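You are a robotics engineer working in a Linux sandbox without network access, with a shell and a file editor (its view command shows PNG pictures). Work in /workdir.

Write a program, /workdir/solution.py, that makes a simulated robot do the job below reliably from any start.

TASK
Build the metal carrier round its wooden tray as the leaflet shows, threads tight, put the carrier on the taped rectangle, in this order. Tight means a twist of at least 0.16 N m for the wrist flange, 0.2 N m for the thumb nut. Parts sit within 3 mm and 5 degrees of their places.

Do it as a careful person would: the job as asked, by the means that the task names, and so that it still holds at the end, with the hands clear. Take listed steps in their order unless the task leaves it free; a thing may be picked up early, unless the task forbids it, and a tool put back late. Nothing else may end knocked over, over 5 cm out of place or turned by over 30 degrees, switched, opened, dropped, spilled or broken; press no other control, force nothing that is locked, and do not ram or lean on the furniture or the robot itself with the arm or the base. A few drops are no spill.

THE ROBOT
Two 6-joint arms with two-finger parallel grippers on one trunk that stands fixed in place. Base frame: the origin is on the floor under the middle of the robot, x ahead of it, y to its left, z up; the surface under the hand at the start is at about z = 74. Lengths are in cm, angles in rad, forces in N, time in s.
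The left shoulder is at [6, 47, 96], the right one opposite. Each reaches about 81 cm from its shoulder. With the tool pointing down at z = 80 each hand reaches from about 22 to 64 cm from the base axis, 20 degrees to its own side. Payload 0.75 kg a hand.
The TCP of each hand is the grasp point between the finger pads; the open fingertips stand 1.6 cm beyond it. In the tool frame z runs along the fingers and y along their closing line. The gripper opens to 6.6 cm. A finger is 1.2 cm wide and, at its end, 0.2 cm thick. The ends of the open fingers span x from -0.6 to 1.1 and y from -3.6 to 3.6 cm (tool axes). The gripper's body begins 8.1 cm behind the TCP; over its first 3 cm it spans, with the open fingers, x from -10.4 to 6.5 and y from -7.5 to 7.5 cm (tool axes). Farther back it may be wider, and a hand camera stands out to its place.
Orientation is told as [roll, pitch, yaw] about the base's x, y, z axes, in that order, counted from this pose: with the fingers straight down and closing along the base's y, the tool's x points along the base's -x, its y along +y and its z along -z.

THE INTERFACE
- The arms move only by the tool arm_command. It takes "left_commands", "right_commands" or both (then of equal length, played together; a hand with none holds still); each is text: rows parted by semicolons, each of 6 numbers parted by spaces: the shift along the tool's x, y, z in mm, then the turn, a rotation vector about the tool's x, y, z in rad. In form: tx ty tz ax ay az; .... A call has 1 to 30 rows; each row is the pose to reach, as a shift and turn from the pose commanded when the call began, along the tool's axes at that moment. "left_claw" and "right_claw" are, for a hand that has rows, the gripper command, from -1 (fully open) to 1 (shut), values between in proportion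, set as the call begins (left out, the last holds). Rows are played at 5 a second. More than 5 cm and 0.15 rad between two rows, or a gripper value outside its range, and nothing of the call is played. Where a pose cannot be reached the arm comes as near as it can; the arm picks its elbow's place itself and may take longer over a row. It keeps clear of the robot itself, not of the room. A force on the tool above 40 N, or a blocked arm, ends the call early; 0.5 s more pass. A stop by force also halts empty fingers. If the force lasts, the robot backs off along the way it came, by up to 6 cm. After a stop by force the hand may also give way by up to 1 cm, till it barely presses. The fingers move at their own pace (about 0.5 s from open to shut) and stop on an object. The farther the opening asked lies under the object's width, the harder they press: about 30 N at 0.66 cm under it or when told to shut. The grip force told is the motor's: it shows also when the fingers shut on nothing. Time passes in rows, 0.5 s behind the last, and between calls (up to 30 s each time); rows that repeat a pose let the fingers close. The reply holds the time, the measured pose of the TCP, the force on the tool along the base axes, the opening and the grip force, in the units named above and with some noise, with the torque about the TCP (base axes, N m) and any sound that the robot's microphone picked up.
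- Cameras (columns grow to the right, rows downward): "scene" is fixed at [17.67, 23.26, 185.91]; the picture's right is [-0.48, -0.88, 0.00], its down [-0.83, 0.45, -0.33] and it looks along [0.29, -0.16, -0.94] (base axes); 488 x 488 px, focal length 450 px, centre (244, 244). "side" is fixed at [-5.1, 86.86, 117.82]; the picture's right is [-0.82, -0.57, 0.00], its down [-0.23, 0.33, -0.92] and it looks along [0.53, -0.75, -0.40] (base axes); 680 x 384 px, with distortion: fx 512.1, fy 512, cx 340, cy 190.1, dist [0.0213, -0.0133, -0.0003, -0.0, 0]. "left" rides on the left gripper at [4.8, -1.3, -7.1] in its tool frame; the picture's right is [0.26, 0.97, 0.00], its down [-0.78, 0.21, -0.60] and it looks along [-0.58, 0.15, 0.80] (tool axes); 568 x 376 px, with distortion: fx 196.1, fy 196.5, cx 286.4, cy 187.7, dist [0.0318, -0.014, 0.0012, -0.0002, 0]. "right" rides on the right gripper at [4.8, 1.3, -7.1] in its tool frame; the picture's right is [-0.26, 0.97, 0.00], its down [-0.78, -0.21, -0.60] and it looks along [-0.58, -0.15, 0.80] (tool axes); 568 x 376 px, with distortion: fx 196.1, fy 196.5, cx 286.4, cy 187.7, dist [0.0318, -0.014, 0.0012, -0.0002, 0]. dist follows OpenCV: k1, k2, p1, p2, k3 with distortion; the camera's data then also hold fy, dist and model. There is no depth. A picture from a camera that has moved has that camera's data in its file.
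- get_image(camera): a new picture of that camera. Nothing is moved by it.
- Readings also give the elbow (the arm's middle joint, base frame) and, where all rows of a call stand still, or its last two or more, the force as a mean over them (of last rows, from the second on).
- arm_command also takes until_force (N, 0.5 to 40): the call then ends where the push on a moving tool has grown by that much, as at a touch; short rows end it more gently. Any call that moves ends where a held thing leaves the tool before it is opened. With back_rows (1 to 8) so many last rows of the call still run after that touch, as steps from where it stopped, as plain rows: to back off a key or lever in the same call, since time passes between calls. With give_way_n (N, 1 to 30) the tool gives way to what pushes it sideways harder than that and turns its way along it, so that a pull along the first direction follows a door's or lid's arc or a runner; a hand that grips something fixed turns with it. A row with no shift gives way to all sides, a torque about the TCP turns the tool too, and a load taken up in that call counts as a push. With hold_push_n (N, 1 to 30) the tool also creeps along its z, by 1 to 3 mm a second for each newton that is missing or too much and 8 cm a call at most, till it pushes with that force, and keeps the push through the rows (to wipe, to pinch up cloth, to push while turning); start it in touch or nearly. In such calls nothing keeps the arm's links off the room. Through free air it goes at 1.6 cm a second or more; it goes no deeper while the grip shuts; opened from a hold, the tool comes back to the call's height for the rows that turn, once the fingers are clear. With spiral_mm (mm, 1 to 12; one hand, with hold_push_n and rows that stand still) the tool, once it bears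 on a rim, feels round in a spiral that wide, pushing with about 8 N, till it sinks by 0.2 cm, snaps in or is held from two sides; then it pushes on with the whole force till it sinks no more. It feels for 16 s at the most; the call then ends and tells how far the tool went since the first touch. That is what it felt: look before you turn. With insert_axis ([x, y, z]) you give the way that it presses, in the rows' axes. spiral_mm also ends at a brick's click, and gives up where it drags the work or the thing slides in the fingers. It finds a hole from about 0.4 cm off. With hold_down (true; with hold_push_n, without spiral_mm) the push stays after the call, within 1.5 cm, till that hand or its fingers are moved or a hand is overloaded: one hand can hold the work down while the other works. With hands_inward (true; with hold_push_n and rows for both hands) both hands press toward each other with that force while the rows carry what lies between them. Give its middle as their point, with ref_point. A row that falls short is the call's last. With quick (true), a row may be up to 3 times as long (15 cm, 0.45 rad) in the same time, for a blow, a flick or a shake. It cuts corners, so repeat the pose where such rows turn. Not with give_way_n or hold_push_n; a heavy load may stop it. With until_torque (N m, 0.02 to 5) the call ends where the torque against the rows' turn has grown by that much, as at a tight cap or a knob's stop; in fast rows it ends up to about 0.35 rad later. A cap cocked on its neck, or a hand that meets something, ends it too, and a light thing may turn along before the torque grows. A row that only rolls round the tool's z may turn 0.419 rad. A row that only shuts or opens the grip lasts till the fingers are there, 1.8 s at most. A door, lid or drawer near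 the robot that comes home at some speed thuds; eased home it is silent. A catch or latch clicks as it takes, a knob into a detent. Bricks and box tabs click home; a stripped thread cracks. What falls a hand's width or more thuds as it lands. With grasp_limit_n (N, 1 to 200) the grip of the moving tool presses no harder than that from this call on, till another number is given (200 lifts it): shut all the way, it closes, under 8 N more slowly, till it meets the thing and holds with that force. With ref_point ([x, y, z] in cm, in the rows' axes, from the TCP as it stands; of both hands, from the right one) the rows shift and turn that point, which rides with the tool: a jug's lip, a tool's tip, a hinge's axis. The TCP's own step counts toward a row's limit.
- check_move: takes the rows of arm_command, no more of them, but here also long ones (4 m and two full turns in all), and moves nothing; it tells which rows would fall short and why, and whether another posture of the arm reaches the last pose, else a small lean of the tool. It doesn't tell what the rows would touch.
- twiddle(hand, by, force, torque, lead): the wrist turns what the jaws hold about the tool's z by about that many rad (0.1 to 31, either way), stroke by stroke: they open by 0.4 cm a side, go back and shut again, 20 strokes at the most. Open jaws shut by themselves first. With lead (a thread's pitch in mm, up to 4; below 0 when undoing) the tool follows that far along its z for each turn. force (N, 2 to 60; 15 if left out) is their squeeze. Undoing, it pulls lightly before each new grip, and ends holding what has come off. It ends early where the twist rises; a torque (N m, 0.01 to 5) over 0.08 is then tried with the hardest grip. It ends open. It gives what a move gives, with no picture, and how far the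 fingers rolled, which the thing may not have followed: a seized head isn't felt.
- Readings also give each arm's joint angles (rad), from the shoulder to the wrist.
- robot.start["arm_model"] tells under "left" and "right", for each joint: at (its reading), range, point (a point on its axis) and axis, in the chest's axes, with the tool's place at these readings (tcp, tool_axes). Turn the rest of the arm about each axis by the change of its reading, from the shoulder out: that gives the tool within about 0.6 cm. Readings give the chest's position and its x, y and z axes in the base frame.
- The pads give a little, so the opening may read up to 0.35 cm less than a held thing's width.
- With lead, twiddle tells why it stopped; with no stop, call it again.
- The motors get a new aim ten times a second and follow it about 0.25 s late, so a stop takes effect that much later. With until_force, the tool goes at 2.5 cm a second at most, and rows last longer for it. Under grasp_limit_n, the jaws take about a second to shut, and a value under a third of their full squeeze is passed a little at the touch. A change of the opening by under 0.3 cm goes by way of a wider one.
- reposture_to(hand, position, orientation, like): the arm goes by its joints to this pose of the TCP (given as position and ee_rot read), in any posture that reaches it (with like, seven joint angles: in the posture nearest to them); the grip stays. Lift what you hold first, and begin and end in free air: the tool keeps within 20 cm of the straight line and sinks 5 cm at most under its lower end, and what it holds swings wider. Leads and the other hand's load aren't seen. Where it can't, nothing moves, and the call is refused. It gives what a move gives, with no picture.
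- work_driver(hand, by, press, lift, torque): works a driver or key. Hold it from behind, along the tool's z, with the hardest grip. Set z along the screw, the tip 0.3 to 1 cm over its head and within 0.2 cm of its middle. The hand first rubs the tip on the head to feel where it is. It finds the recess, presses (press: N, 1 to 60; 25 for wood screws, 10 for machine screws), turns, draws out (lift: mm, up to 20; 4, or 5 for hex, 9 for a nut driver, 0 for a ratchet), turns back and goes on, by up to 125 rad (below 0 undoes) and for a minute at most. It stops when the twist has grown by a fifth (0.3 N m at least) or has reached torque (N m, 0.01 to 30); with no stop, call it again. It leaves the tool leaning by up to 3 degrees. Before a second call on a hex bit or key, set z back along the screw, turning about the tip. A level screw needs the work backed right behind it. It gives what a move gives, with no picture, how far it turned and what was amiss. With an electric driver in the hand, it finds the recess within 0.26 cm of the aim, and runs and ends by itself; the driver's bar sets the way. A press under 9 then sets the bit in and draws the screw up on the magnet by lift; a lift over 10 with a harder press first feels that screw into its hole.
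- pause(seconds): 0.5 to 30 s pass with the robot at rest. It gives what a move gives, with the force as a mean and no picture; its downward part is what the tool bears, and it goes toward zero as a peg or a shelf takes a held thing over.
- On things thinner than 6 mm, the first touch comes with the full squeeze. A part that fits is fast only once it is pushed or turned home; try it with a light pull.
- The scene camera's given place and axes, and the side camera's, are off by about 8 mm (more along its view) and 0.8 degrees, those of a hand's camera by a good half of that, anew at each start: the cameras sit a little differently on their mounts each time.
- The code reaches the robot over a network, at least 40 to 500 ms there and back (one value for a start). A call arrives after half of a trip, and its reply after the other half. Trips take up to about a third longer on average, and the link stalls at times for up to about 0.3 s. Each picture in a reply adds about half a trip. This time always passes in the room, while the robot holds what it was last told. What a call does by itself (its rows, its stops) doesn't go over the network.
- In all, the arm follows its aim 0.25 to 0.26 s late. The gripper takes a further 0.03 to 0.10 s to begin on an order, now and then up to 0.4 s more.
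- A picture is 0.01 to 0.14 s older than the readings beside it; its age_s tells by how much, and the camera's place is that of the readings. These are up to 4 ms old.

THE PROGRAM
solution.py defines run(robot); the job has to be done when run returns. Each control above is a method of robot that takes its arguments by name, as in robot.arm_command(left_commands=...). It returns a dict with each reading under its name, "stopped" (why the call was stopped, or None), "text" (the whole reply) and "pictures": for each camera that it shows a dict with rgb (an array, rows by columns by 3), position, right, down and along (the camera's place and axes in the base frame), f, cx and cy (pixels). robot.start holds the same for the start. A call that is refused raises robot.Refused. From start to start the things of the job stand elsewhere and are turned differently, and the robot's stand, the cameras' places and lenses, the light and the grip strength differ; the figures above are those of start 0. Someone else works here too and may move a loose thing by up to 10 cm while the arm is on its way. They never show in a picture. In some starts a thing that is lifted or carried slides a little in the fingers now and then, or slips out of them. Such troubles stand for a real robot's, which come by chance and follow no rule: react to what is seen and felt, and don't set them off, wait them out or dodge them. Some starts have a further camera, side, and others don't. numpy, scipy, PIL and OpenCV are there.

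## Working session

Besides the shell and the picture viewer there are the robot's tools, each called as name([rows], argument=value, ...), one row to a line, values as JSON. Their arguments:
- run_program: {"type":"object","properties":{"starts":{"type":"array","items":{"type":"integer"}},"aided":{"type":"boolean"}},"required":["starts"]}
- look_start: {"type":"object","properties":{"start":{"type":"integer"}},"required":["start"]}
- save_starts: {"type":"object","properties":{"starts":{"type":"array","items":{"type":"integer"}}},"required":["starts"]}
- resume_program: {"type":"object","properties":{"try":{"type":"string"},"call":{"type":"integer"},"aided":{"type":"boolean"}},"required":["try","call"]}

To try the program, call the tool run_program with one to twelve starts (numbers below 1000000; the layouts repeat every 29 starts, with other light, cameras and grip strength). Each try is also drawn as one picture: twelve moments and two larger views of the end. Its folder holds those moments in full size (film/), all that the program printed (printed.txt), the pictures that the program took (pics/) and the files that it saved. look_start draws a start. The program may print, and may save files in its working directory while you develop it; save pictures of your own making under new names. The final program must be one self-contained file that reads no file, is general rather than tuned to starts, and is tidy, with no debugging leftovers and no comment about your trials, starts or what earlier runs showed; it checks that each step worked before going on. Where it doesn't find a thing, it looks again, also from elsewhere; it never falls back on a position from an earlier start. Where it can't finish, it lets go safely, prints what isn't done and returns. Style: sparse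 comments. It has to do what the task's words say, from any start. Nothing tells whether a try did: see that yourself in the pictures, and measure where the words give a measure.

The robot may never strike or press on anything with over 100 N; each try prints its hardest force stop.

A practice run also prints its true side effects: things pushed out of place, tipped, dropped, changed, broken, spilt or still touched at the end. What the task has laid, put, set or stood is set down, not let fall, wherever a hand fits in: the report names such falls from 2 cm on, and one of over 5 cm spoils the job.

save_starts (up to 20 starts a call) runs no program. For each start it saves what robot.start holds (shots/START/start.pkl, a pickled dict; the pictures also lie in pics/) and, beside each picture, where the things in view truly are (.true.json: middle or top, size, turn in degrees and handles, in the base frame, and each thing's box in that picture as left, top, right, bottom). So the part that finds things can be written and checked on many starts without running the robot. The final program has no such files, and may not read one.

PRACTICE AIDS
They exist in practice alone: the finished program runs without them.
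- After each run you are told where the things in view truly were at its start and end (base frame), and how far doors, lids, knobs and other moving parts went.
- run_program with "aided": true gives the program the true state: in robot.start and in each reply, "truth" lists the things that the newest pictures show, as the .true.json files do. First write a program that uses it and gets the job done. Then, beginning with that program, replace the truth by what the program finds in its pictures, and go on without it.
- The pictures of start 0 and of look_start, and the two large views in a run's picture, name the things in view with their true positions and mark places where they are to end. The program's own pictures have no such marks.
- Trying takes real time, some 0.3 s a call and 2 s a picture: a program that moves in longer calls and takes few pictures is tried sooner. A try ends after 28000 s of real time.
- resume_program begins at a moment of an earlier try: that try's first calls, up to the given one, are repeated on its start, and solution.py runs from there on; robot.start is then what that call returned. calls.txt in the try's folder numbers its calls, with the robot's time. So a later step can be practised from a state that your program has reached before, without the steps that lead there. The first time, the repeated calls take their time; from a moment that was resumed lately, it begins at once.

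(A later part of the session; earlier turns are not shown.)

```bash
cd /workdir && ls -la . src dv runs | head -120 && wc -l src/*.py
```

```text
.:
total 200
drwxr-xr-x 10 agent agent  4096 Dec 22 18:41 .
drwxr-xr-x 22 root  root   4096 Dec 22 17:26 ..
-rw-r--r--  1 agent agent  1335 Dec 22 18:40 an1.py
-rw-r--r--  1 agent agent  1730 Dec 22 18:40 an2.py
-rw-r--r--  1 agent agent  2707 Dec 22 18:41 an3.py
-rw-r--r--  1 agent agent  4163 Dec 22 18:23 ba.py
-rw-r--r--  1 agent agent   358 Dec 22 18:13 build.py
-rw-r--r--  1 agent agent  1100 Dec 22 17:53 cal1.py
-rw-r--r--  1 agent agent  1925 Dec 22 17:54 cal2.py
-rw-r--r--  1 agent agent  2008 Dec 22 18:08 dev.py
drwxr-xr-x  2 agent agent  4096 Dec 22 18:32 dv
-rw-r--r--  1 agent agent  1489 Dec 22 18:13 fake.py
-rw-r--r--  1 agent agent  1812 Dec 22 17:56 fcal.py
-rw-r--r--  1 agent agent  2183 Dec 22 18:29 lay.py
-rw-r--r--  1 agent agent   648 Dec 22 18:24 mont.py
drwxr-xr-x  3 agent agent  4096 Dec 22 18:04 old
drwxr-xr-x  2 agent agent  4096 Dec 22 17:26 pics
-rw-r--r--  1 agent agent  3220 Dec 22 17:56 pm.py
drwxr-xr-x 14 agent agent  4096 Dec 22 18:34 runs
drwxr-xr-x 42 agent agent  4096 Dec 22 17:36 shots
-rw-r--r--  1 agent agent 68667 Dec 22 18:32 solution.py
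drwxr-xr-x  2 agent agent  4096 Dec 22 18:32 src
drwxr-xr-x  3 agent agent  4096 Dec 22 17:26 start0
-rw-r--r--  1 agent agent  1000 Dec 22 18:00 t1.py
-rw-r--r--  1 agent agent   507 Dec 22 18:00 t2.py
-rw-r--r--  1 agent agent   810 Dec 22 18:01 t3.py
-rw-r--r--  1 agent agent  1296 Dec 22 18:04 t4.py
-rw-r--r--  1 agent agent  1166 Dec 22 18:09 t5.py
-rw-r--r--  1 agent agent   360 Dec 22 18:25 t6.py
-rw-r--r--  1 agent agent  1270 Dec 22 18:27 t7.py
-rw-r--r--  1 agent agent  1017 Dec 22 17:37 tr.py
drwxr-xr-x  2 agent agent  4096 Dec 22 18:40 v

dv:
total 20
drwxr-xr-x  2 agent agent 4096 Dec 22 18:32 .
drwxr-xr-x 10 agent agent 4096 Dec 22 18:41 ..
-rw-r--r--  1 agent agent 1366 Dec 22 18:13 e3.py
-rw-r--r--  1 agent agent 3893 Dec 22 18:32 e4.py
-rw-r--r--  1 agent agent 3620 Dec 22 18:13 hooks.py

runs:
total 56
drwxr-xr-x 14 agent agent 4096 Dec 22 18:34 .
drwxr-xr-x 10 agent agent 4096 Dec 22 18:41 ..
drwxr-xr-x  4 agent agent 4096 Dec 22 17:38 003_start0
drwxr-xr-x  4 agent agent 4096 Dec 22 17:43 004_start6
drwxr-xr-x  4 agent agent 4096 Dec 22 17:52 005_start28
drwxr-xr-x  4 agent agent 4096 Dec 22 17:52 005_start4
drwxr-xr-x  4 agent agent 4096 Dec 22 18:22 006_start0
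drwxr-xr-x  4 agent agent 4096 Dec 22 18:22 006_start28
drwxr-xr-x  4 agent agent 4096 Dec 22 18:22 006_start4
drwxr-xr-x  4 agent agent 4096 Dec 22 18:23 006_start6
drwxr-xr-x  4 agent agent 4096 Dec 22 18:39 007_start12
drwxr-xr-x  4 agent agent 4096 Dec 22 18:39 007_start27
drwxr-xr-x  4 agent agent 4096 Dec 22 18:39 007_start7
drwxr-xr-x  4 agent agent 4096 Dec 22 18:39 007_start8

src:
total 112
drwxr-xr-x  2 agent agent  4096 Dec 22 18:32 .
drwxr-xr-x 10 agent agent  4096 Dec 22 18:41 ..
-rw-r--r--  1 agent agent  4703 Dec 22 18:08 a_geom.py
-rw-r--r--  1 agent agent  5883 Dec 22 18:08 b_shape.py
-rw-r--r--  1 agent agent  2840 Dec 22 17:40 base0.py
-rw-r--r--  1 agent agent  9510 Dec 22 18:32 c_parts.py
-rw-r--r--  1 agent agent 10227 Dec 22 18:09 d_vision.py
-rw-r--r--  1 agent agent  4393 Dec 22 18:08 e_world.py
-rw-r--r--  1 agent agent  2102 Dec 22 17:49 ex_lib.py
-rw-r--r--  1 agent agent  4244 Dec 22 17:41 explore1.py
-rw-r--r--  1 agent agent  2345 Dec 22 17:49 explore2.py
-rw-r--r--  1 agent agent  5795 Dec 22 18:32 f_arm.py
-rw-r--r--  1 agent agent  3702 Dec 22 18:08 g_plan.py
-rw-r--r--  1 agent agent 14693 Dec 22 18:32 h_bench.py
-rw-r--r--  1 agent agent  2207 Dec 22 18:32 i_hands.py
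-rw-r--r--  1 agent agent   614 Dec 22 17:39 kin0.py
  154 src/a_geom.py
  129 src/b_shape.py
   57 src/base0.py
  216 src/c_parts.py
  207 src/d_vision.py
  110 src/e_world.py
   45 src/ex_lib.py
   90 src/explore1.py
   42 src/explore2.py
  118 src/f_arm.py
   81 src/g_plan.py
  281 src/h_bench.py
   45 src/i_hands.py
   16 src/kin0.py
 1591 total
```

```bash
cd /workdir && cat src/a_geom.py src/b_shape.py src/c_parts.py
```

```text
"""Builds the cartridge carrier as its leaflet shows and puts it on the taped rectangle."""
import functools
import itertools

import cv2
import numpy as np
from scipy.sparse.csgraph import dijkstra
from scipy.spatial import ConvexHull
from scipy.spatial.transform import Rotation

TABLE = 74.0
I3 = np.eye(3)
EX, EY, EZ = I3
DOWN = np.diag([-1.0, 1.0, -1.0])
PI = np.pi
norm = np.linalg.norm
rng = np.random.default_rng(0)


class Trouble(Exception):
    """A step did not work out."""


# ---------------------------------------------------------------- geometry

def vec(*a):
    return np.array(a, float)


def grid(*axes):
    return np.stack(np.meshgrid(*axes, indexing="ij"), -1).reshape(-1, len(axes)).astype(float)


def unit(v):
    return v / (norm(v, axis=-1, keepdims=True) + 1e-12)


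def wrap(a, period=2 * PI):
    return (a + period / 2) % period - period / 2


CROSS = np.array([np.cross(e, I3).T for e in I3])


def skew(v):
    return (v @ CROSS.reshape(3, 9)).reshape(v.shape + (3,))


def exp(w):
    w = np.asarray(w, float)
    a = np.sqrt((w * w).sum(-1))[..., None, None] + 1e-12
    K = skew(w) / a
    return I3 + np.sin(a) * K + (1 - np.cos(a)) * K @ K


def log(R):
    return Rotation.from_matrix(R).as_rotvec()


def turn(axis, a):
    a = np.asarray(a, float)[..., None, None]
    return I3 + np.sin(a) * CROSS[axis] + (1 - np.cos(a)) * (CROSS[axis] @ CROSS[axis])


Rx, Ry, Rz = (functools.partial(turn, axis) for axis in range(3))


class Pose:
    """A place with a rotation, or an array of them."""

    def __init__(self, p=(0, 0, 0), R=I3):
        self.p, self.R = np.asarray(p, float), np.asarray(R, float)
        if self.p.shape[:-1] != self.R.shape[:-2]:
            shape = np.broadcast_shapes(self.p.shape[:-1], self.R.shape[:-2])
            self.p, self.R = np.broadcast_to(self.p, shape + (3,)), np.broadcast_to(self.R, shape + (3, 3))

    def __matmul__(self, o):
        return Pose(self.p + (self.R @ o.p[..., None])[..., 0], self.R @ o.R)

    def __call__(self, pts):
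        pts = np.asarray(pts, float)
        return self.R @ pts + self.p if pts.ndim == 1 else pts @ self.R.swapaxes(-1, -2) + self.p[..., None, :]

    def __getitem__(self, i):
        return Pose(self.p[i], self.R[i])

    @property
    def inv(self):
        back = self.R.swapaxes(-1, -2)
        return Pose(-(back @ self.p[..., None])[..., 0], back)

    @property
    def yaw(self):
        return np.arctan2(self.R[..., 1, 0], self.R[..., 0, 0])

    def shifted(self, d):
        return Pose(self.p + d, self.R)

    def nudged(self, x):
        """Shifted by x[:3] and turned about its own origin by x[3:], in the outer axes."""
        return Pose(self.p + x[..., :3], exp(x[..., 3:]) @ self.R)

    def minus(self, o):
        return np.concatenate([self.p - o.p, log(self.R @ o.R.swapaxes(-1, -2))], -1)


def flat(x, y, yaw=0.0, z=TABLE):
    return Pose(np.stack(np.broadcast_arrays(x, y, z), -1), Rz(yaw))


def both(R):
    """The rotation R for shifts and turns together."""
    return np.kron(np.eye(2), R)


def spread(*sigmas):
    return np.diag(np.square(sigmas))


# ---------------------------------------------------------------- kinematics

SHOULDER = {"left": vec(6, 47, 96), "right": vec(6, -47, 96)}
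SIGN = {"left": -1, "right": 1}
UPPER, CRANK, FORE, WRIST = 30.59, 0.196, 30.0, 19.98


def chain(hand, q):
    """Tool pose, and each joint's axis and place, for six joint angles."""
    s, q = SIGN[hand], np.moveaxis(q, -1, 0)
    R1 = Rz(s * q[0])
    R2 = R1 @ Ry(q[1] + CRANK)
    elbow = SHOULDER[hand] + UPPER * R2[..., 2]
    R3 = R2 @ Ry(q[2] - CRANK)
    wrist = elbow + FORE * R3[..., 2]
    R4 = R3 @ Rz(s * q[3])
    R6 = R4 @ Ry(q[4]) @ Rz(s * q[5])
    shoulder = SHOULDER[hand] + 0 * elbow
    axes = np.stack([s * R1[..., 2], R1[..., 1], R1[..., 1], s * R3[..., 2], R4[..., 1], s * R6[..., 2]], -2)
    return Pose(wrist + WRIST * R6[..., 2], R6), axes, np.stack([shoulder, shoulder, elbow, wrist, wrist, wrist], -2)


def stretch(hand, T):
    return norm(T.p - WRIST * T.R[..., 2] - SHOULDER[hand], axis=-1)


def joints(hand, T):
    s = SIGN[hand]
    x, y, z = np.moveaxis(T.p - WRIST * T.R[..., 2] - SHOULDER[hand], -1, 0)
    bend = np.arccos(np.clip((x * x + y * y + z * z - UPPER ** 2 - FORE ** 2) / (2 * UPPER * FORE), -1, 1))
    az = np.arctan2(y, x)
    up = np.arctan2(np.hypot(x, y), z) - np.arctan2(FORE * np.sin(bend), UPPER + FORE * np.cos(bend))
    M = (Rz(az) @ Ry(up + bend)).swapaxes(-1, -2) @ T.R
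    return np.stack([s * az, up - CRANK, bend + CRANK, s * np.arctan2(M[..., 1, 2], M[..., 0, 2]),
                     np.arccos(np.clip(M[..., 2, 2], -1, 1)), s * np.arctan2(M[..., 2, 1], -M[..., 2, 0])], -1)


# ---------------------------------------------------------------- shapes

GROUND, WARM, RED, BLUE, GREY, WHITE, DARK, TAPE, OTHER = range(9)
SIDES = (-1, 1)


def circle(c, r, n, axis=EZ):
    u = unit(np.cross(axis, EY if abs(axis[1]) < 0.9 else EX))
    t = np.arange(n)[:, None] * 2 * PI / n
    return np.asarray(c, float) + r * (np.cos(t) * u + np.sin(t) * np.cross(axis, u))


def oblong(x, y, z):
    return np.array([(-x, -y, z), (x, -y, z), (x, y, z), (-x, y, z)], float)


class Shape:
    """A rigid thing: edges and colours for the cameras, solids that hide things, boxes to keep clear of."""
    FACES = 12

    def __init__(self):
        self.lines, self.cones, self.cache = [], [], {}
        self.solids, self.boxes, self.spots = np.zeros((0, self.FACES, 4)), np.zeros((0, 2, 3)), np.zeros((0, 5))

    def line(self, a, b, w=1.0, n1=(0, 0, 0), n2=(0, 0, 0)):
        self.lines.append(np.r_[a, b, n1, n2, w].astype(float))

    def loop(self, pts, w=1.0, normal=(0, 0, 0)):
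        for a, b in zip(pts, np.roll(pts, -1, 0)):
            self.line(a, b, w, normal, normal)

    def ring(self, c, r, w=1.0, axis=EZ):
        self.loop(circle(c, r * 1.006, 20, axis), w)

    def solid(self, pts, w=0.0):
        pts = np.asarray(pts, float)
        eq = ConvexHull(pts).equations
        eq = eq[np.unique(eq.round(4) + 0.0, axis=0, return_index=True)[1]]
        self.solids = np.r_[self.solids, [np.r_[eq, np.tile([0, 0, 0, -1.0], (self.FACES - len(eq), 1))]]]
        on = np.abs(pts @ eq[:, :3].T + eq[:, 3]) < 1e-3
        for i, j in itertools.combinations(range(len(pts)), 2) if w else ():
            faces = np.flatnonzero(on[i] & on[j])
            if len(faces) == 2:
                self.line(pts[i], pts[j], w, eq[faces[0], :3], eq[faces[1], :3])

    def block(self, x, y, z, w=1.0):
        self.solid(grid(x, y, z), w)

    def cone(self, a, b, ra, rb=None, w=1.0, ends=(0, 0)):
        a, b, rb = vec(*a), vec(*b), rb or ra
        axis = unit(b - a)
        self.solid(np.r_[circle(a, ra * 0.98, 10, axis), circle(b, rb * 0.98, 10, axis)])
        self.cones.append((a, b, ra, rb, w))
        for c, r, e in ((a, ra, ends[0]), (b, rb, ends[1])):
            if e:
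                self.ring(c, r, e, axis)

    def post(self, x, z, r, w=1.0, ends=(0, 1)):
        self.cone((x, 0, z[0]), (x, 0, z[1]), r, r, w, ends)

    def bulk(self, x, y, z):
        ends = np.c_[x, y, z]
        self.boxes = np.r_[self.boxes, [[ends.mean(0), np.abs(ends[1] - ends[0]) / 2]]]

    def paint(self, pts, colour, w=1.0):
        pts = np.asarray(pts, float).reshape(-1, 3)
        self.spots = np.r_[self.spots, np.c_[pts, np.tile([colour, w / len(pts)], (len(pts), 1))]]

    def add(self, other, at):
        """Takes in another shape that stands at a pose within this one."""
        self.lines += [np.r_[at(L[:3]), at(L[3:6]), at.R @ L[6:9], at.R @ L[9:12], L[12]] for L in other.lines]
        self.cones += [(at(a), at(b), *rest) for a, b, *rest in other.cones]
        faces = other.solids[..., :3] @ at.R.T
        self.solids = np.r_[self.solids, np.dstack([faces, other.solids[..., 3] - faces @ at.p])]
        self.spots = np.r_[self.spots, np.c_[at(other.spots[:, :3]), other.spots[:, 3:] * (1, 0.2)]]
        return self

    def edges(self, eye, step):
        """Points, directions and weights of the edges that face the eye."""
        if step not in self.cache:
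            out = [np.zeros((0, 13))]
            for L in self.lines:
                d = L[3:6] - L[:3]
                n = max(1, int(round(norm(d) / step)))
                rest = np.r_[unit(d), L[6:12], L[12] * min(1.0, norm(d) / n / step)]
                out.append(np.c_[L[:3] + (np.arange(n)[:, None] + 0.5) / n * d, np.tile(rest, (n, 1))])
            self.cache[step] = np.vstack(out)
        E = self.cache[step]
        f1, f2 = (np.sum((eye - E[:, :3]) * E[:, i:i + 3], 1) for i in (6, 9))
        crease = (np.minimum(f1, f2) > 0) & (np.abs(f1 - f2) > 1e-9)
        out = [np.c_[E[:, :6], E[:, 12] * np.where(crease, 0.6, 1)][np.maximum(f1, f2) >= 0]]
        for a, b, ra, rb, w in self.cones:
            axis, length = unit(b - a), norm(b - a)
            along = (eye - a) @ axis
            off = eye - a - along * axis
            c = (ra + (rb - ra) * along / length) / (norm(off) + 1e-9)
            if w and abs(c) < 0.95:
                n = max(1, int(round(length / step)))
                t = (np.arange(n)[:, None] + 0.5) / n
                for s in SIDES:
                    r = c * unit(off) + s * np.sqrt(1 - c * c) * skew(axis) @ unit(off)
                    d = b + rb * r - a - ra * r
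                    rest = np.r_[unit(d), w * min(1.0, length / n / step)]
                    out.append(np.c_[a + ra * r + t * d, np.tile(rest, (n, 1))])
        return np.vstack(out)

    def hides(self, eye, pts, margin):
        """Which points lie behind or inside this shape, seen from the eye."""
        S = self.solids.astype(np.float32)
        at_eye = (S[:, :, :3] @ eye + S[:, :, 3] - margin).astype(np.float32)
        rate = S[:, :, :3] @ (pts - eye).T.astype(np.float32)
        rate[np.abs(rate) < 1e-7] = 1e-7
        t = -at_eye[:, :, None] / rate
        enter, leave = np.where(rate < 0, t, 0).max(1), np.where(rate > 0, t, 1).min(1)
        return (np.minimum(leave, 1) > np.maximum(enter, 0)).any(0)

    def balls(self):
        """Centres and radii of balls that cover the boxes."""
        if "balls" not in self.cache:
            out = []
            for middle, half in self.boxes:
                r = np.clip(half.min(), 0.15, 1.5)
                span = np.maximum(half - r, 0)
                pts = middle + grid(*(np.linspace(-s, s, 1 + int(np.ceil(2 * s / 2.2))) for s in span))
                out.append(np.c_[pts, np.full(len(pts), r)])
            self.cache["balls"] = np.vstack(out)
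        return self.cache["balls"]


ROD, ROD_TOP, SLOT, HANDLE, HANDLE_Z, FRAME = 9.7, 17.8, 8.1, 12.9, 5.4, 0.3
PITCH, NIPPLE = 3.4, 5.5


def carrier_shape(x=10.6, y=9.38, win_x=5.54, win_y=7.84, ear_x=13.6, ear_y=4.48, post=3.8, bar=0.56, rod=0.29,
                  stop=1.35, tab=0.68, jaw=2.45, gap=0.22, flare=0.36, cheek=0.61):
    S = Shape()
    S.block((-4, 4), (-10.8, -y), (0, tab))
    S.bulk((-x, x), (-10.8, y), (0, FRAME))
    for s in SIDES:
        for xs, ys in (((s * win_x, s * x), (-y, y)), ((-win_x, win_x), (s * win_y, s * y)),
                       ((s * x, s * ear_x), (-ear_y, ear_y))):
            S.loop(grid(xs, ys, [FRAME])[[0, 1, 3, 2]])
        S.block((-3, 3), (s * 9.1, s * 9.35), (FRAME, stop))
        S.post(s * ROD, (FRAME, ROD_TOP - 0.2), rod, ends=(0.5, 0))
        S.cone((s * ROD, 0, ROD_TOP - 0.2), (s * ROD, 0, ROD_TOP), rod, 0.2, ends=(0, 1))
        S.cone((s * HANDLE, 0.8 - post, HANDLE_Z), (s * HANDLE, post - 0.8, HANDLE_Z), bar)
        S.bulk((-3, 3), (s * 9.1, s * 9.35), (0, stop))
        S.bulk((s * ROD - 0.3, s * ROD + 0.3), (-0.3, 0.3), (0, ROD_TOP))
        S.bulk((s * HANDLE - 0.6, s * HANDLE + 0.6), (-4.4, 4.4), (0, HANDLE_Z + 0.6))
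        for t in SIDES:
            S.cone((s * HANDLE, t * post, 0.8), (s * HANDLE, t * post, HANDLE_Z - 0.8), bar)
            S.bulk((s * SLOT - cheek, s * SLOT + cheek), (t * 4.6, t * 7.1), (0, jaw))
            for k in SIDES:
                S.solid([(s * SLOT + k * dx, t * dy, z) for dy in (4.6, 7.0)
                         for dx, z in ((gap, FRAME), (cheek, FRAME), (flare, jaw), (cheek, jaw))], 1)
    S.paint(grid((-3, -1.5, 0, 1.5, 3), [-10.1], [tab]), RED, 1.5)
    S.paint(grid((-9.5, -6.6, 6.6, 9.5), (-8, -3, 3, 8), [FRAME]), GREY, 1.5)
    S.paint(grid((-HANDLE, HANDLE), (-2.5, 0, 2.5), [HANDLE_Z]), DARK, 0.5)
    return S


def tray_shape(x=7.3, y=8.9, z=2.2, wall=0.31, floor=0.42, rib=0.98, rib_half=0.545, rib_x=6.85):
    S = Shape()
    S.block((-x, x), (-y, y), (0, floor), 0)
    S.bulk((-x, x), (-y, y), (0, floor))
    for outline in (oblong(x, y, z), oblong(x - wall, y - wall, z), oblong(x, y, 0)):
        S.loop(outline)
    for s in SIDES:
        for xs, ys in (((s * x, s * (x - wall)), (-y, y)), ((-x, x), (s * y, s * (y - wall)))):
            S.block(xs, ys, (0, z), 0)
            S.bulk(xs, ys, (0, z))
        for middle in (0.5 * s * PITCH, 1.5 * s * PITCH):
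            S.block((-rib_x, rib_x), (middle - rib_half, middle + rib_half), (floor, rib))
        S.block((-rib_x, rib_x), (s * (2.5 * PITCH - rib_half), s * (y - wall)), (floor, rib))
    S.paint(grid((-6, -2, 2, 6), (-7.6, -2.5, 2.5, 7.6), [1.5]), WARM, 2)
    S.paint(np.r_[grid((-9, 9), (-6, 0, 6), [0]), grid((-5, 0, 5), (-10.6, 10.6), [0])], GROUND, 0.7)
    return S


def cartridge_shape():
    S = Shape()
    S.cone((-6.8, 0, 0), (-6.68, 0, 0), 1.0, ends=(1.5, 0.5))
    S.cone((-6.25, 0, 0), (0.72, 0, 0), 1.04, 0.93, ends=(1, 0))
    S.cone((0.72, 0, 0), (1.6, 0, 0), 0.93, 0.7)
    S.cone((1.6, 0, 0), (3.04, 0, 0), 0.7, ends=(0, 1.5))
    S.cone((3.04, 0, 0), (4.3, 0, 0), 0.65, 0.6)
    S.cone((4.3, 0, 0), (5.5, 0, 0), 0.6, 0.47)
    S.cone((5.5, 0, 0), (6.8, 0, 0), 0.47, 0.05, w=2)
    S.bulk((-6.8, 2), (-1, 1), (-1, 1))
    S.bulk((2, 6.8), (-0.6, 0.6), (-0.6, 0.6))
    S.paint(grid((-6, -4, -2, 0, 2, 4, 5), (-0.45, 0.45), [0.3]), WARM)
    return S


def pad_shape(x=7.22, y=8.5, z=1.02, floor=0.3, rib=0.54):
    S = Shape()
    S.block((-x, x), (-y, y), (0, floor))
    S.bulk((-x, x), (-y, y), (0, floor))
    for middle in PITCH * np.arange(-2.5, 3):
        S.block((-x, x), np.clip((middle - rib, middle + rib), -y, y), (floor, z), 0.6)
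    S.paint(grid((-5.5, 0, 5.5), PITCH * np.arange(-1.5, 2), [z]), DARK, 1)
    S.paint(grid((-6, -2, 2, 6), (-7.5, -3.4, 0, 3.4, 7.5), [z]), OTHER, 1)
    S.paint(np.r_[grid((-9, 9), (-6, 0, 6), [0]), grid((-5, 0, 5), (-10.3, 10.3), [0])], GROUND, 0.7)
    return S


def plate_shape(x=0.2, y=6.6, z=15.0, shoulder=12.36, tab=4.0, a=3.48, az=11.58, bz=7.0, sill=2.17, c=1.45, cz=5.8,
                d=2.1, e=5.57, f=0.5, fz=6.7):
    S = Shape()
    for ys, zs in (((-y, y), (0, shoulder)), ((-tab, tab), (shoulder, z))):
        S.block((-x, x), ys, zs, 0)
        S.bulk((-x, x), ys, zs)
    half = [(y, 0), (y, shoulder), (tab, shoulder), (tab, z)]
    outline = half + [(-u, v) for u, v in half[::-1]]
    holes = [[(-a, az), (a, az), (0, bz)], [(-c, sill), (c, sill), (0, cz)]]
    holes += [[(s * d, sill), (s * e, sill), (s * f, fz)] for s in SIDES]
    for s in SIDES:
        S.loop([(s * x, u, v) for u, v in outline])
        for hole in holes:
            S.loop([(s * x, u, v) for u, v in hole], 0.5, s * EX)
    for u, v in outline:
        S.line((-x, u, v), (x, u, v), 2)
    S.paint(grid([0], (-3, 0, 3), [z]), OTHER)
    return S


def rack_shape(x=4.5, y=7.03, z=2.7, board=0.9, slot=2.5, gap=0.25):
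    S = Shape()
    S.block((-x, x), (-y, y), (0, board))
    S.bulk((-x, x), (-y, y), (0, z))
    for xs in ((-x, -slot - gap), (gap - slot, slot - gap), (slot + gap, x)):
        S.block(xs, (-y, y), (board, z))
    S.paint(grid((-3.5, 0, 3.5), (-6, -2, 2, 6), [z]), WARM, 2)
    S.paint(np.r_[grid((-6.5, 6.5), (-5, 0, 5), [0]), grid((-3, 3), (-9, 9), [0])], GROUND, 0.7)
    return S


def head_shape(x=10.8, y=1.97, bar=0.68, hole=0.34, body_x=3.52, body_y=1.81, body=3.26, k0=4.49, k1=6.56, ky=1.63,
               kz=2.86, nut=0.71, nut_z=3.16, nipple=0.34, nipple_z=4.3, stud=0.3, stud_z=4.6):
    S = Shape()
    S.block((-x, x), (-y, y), (0, bar))
    S.block((-body_x, body_x), (-body_y, body_y), (bar, body))
    S.post(0, (body, stud_z), stud, ends=(0.5, 1))
    S.bulk((-x, x), (-y, y), (0, bar))
    S.bulk((-k1, k1), (-body_y, body_y), (0, body))
    for s in SIDES:
        S.ring((s * ROD, 0, bar), hole, 2)
        S.block((s * k0, s * k1), (-ky, ky), (bar, kz))
        S.post(s * NIPPLE, (nut_z, nipple_z), nipple)
        S.ring((s * NIPPLE, 0, nut_z), nut)
    for u in (-NIPPLE, 0, NIPPLE):
        S.bulk((u - 0.35, u + 0.35), (-0.35, 0.35), (body, stud_z))
    S.paint(grid((-NIPPLE, NIPPLE), [0], [nut_z + 0.3]), WARM, 0.6)
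    S.paint(grid((-9.5, -8, 8, 9.5), (-1.1, 1.1), [bar]), GREY, 1)
    S.paint(grid((-3, -1, 1, 3), (-1, 1), [body]), OTHER, 1)
    S.paint(np.r_[grid((-8, -3, 3, 8), (-4.5, 4.5), [0]), grid((-12.5, 12.5), [0], [0])], GROUND, 1)
    return S


def round_shape(r, z, colour):
    S = Shape()
    S.bulk((-r, r), (-r, r), (0, z))
    S.paint(circle((0, 0, z), 0.6 * r, 6), colour, 2)
    S.paint(circle((0, 0, z), r + 0.9, 10), GROUND, 1)
    return S


def nut_shape(r=1.26, z=1.5, hole=0.34, under=0.55):
    S = round_shape(r, z, WARM)
    S.post(0, (under, z), r, ends=(0.5, 1))
    S.ring((0, 0, z), hole, 1.5)
    return S


def flange_shape(r=2.1, z=3.6, under=2.6, stem=1.12):
    S = round_shape(r, z, GREY)
    S.post(0, (under, z), r, 0.6, ends=(0.4, 1))
    S.post(0, (0, under), stem, 0.5, ends=(0.4, 0))
    return S


def coupler_shape(r=0.77, z=2.9, sleeve=1.25, neck=0.67, collar=0.75, under=2.62, hole=0.32):
    S = round_shape(r, z, BLUE)
    S.post(0, (0, sleeve), r, 0.6, ends=(0.6, 0.3))
    S.post(0, (sleeve, under), neck, 0.6, ends=(0, 0))
    S.post(0, (under, z), collar, ends=(1, 1))
    S.ring((0, 0, z), hole)
    return S


def tape_shape(x=16.5, y=12.5, band=1.2):
    S = Shape()
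    S.loop(oblong(x, y, 0))
    S.loop(oblong(x - band, y - band, 0))
    corners = oblong(x - band / 2, y - band / 2, 0)
    S.paint(np.linspace(corners, np.roll(corners, 1, 0), 7), TAPE)
    return S


def leaflet_shape(y=21.0, run=15.3, z=25.4):
    S = Shape()
    corners = np.array([(0, -y, 0), (0, y, 0), (run, y, z), (run, -y, z)], float)
    S.loop(corners)
    S.solid(np.r_[corners + 0.1 * EX, [(2 * run, -y, 0), (2 * run, y, 0)]])
    for t in np.arange(0, 1, 0.125):
        S.bulk((t * run, 2 * run), (-y, y), (0, (t + 0.125) * z))
    rim = corners.mean(0) + (corners - corners.mean(0)) * 0.93
    S.paint(np.linspace(rim, np.roll(rim, 1, 0), 6), WHITE, 2)
    S.paint(grid([-2], np.linspace(-19, 19, 8), [0]), GROUND, 1)
    return S


TIP = vec(0.43, 0, 1.5)


@functools.cache
def finger_shape(width):
    S = Shape()
    for s in SIDES:
        def at(x, z, out=0.0):
            return vec(x, s * (width / 2 + 0.1 - 0.107 * z + out), z)
        S.line(at(0.89, 1.5), at(-0.04, 1.5), 2)
        S.line(at(-0.04, 1.5), at(-2.29, -4.5))
        S.line(at(0.3, -0.21), at(-1.49, -5), 0.6)
        S.line(at(0.3, -0.21), at(1.07, -4.16), 0.6)
        S.line(at(0.89, 1.5, 0.3), at(1.65, -2.35, 1.6))
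        S.solid([at(x, z, out) for xs, z, thick in (((-0.04, 0.89), 1.5, 0.3), ((-3.04, 2.8), -6.5, 3.1))
                 for x in xs for out in (0, thick)])
    return S


@functools.cache
def hand_balls(hand, width):
    """Balls that cover the hand in the tool's frame, with more to spare the farther back they lie."""
    out = []
    for back in (0.15, 0.55, 1.1, 1.8, 2.7, 3.9, 5.5, 7.3):
        r = 0.15 + 0.17 * back
        for s, x in itertools.product(SIDES, np.linspace(r - 0.04 - 0.375 * back, 0.89 + 0.2 * back - r, 3)):
            out.append((x, s * (width / 2 - 0.06 + 0.107 * back + r), 1.5 - back, r + 0.12 * max(back - 2, 0)))
    side = 1.3 * SIGN[hand]
    return np.r_[out, grid((-1.3, 1.3), np.linspace(-6, 6, 7), [-9.2], [2.2]), grid([0], (-2.5, 2.5), [-11.5], [3.6]),
                 grid((-8.7, -6, -3.5), (-1.2, 1.2), [-11.5], [2.9]), grid([0], [0], (-15, -18, -21), [3.9]),
                 [(5.3, side, -8.3, 2.0), (3.6, side, -9.6, 2.2)]]
```

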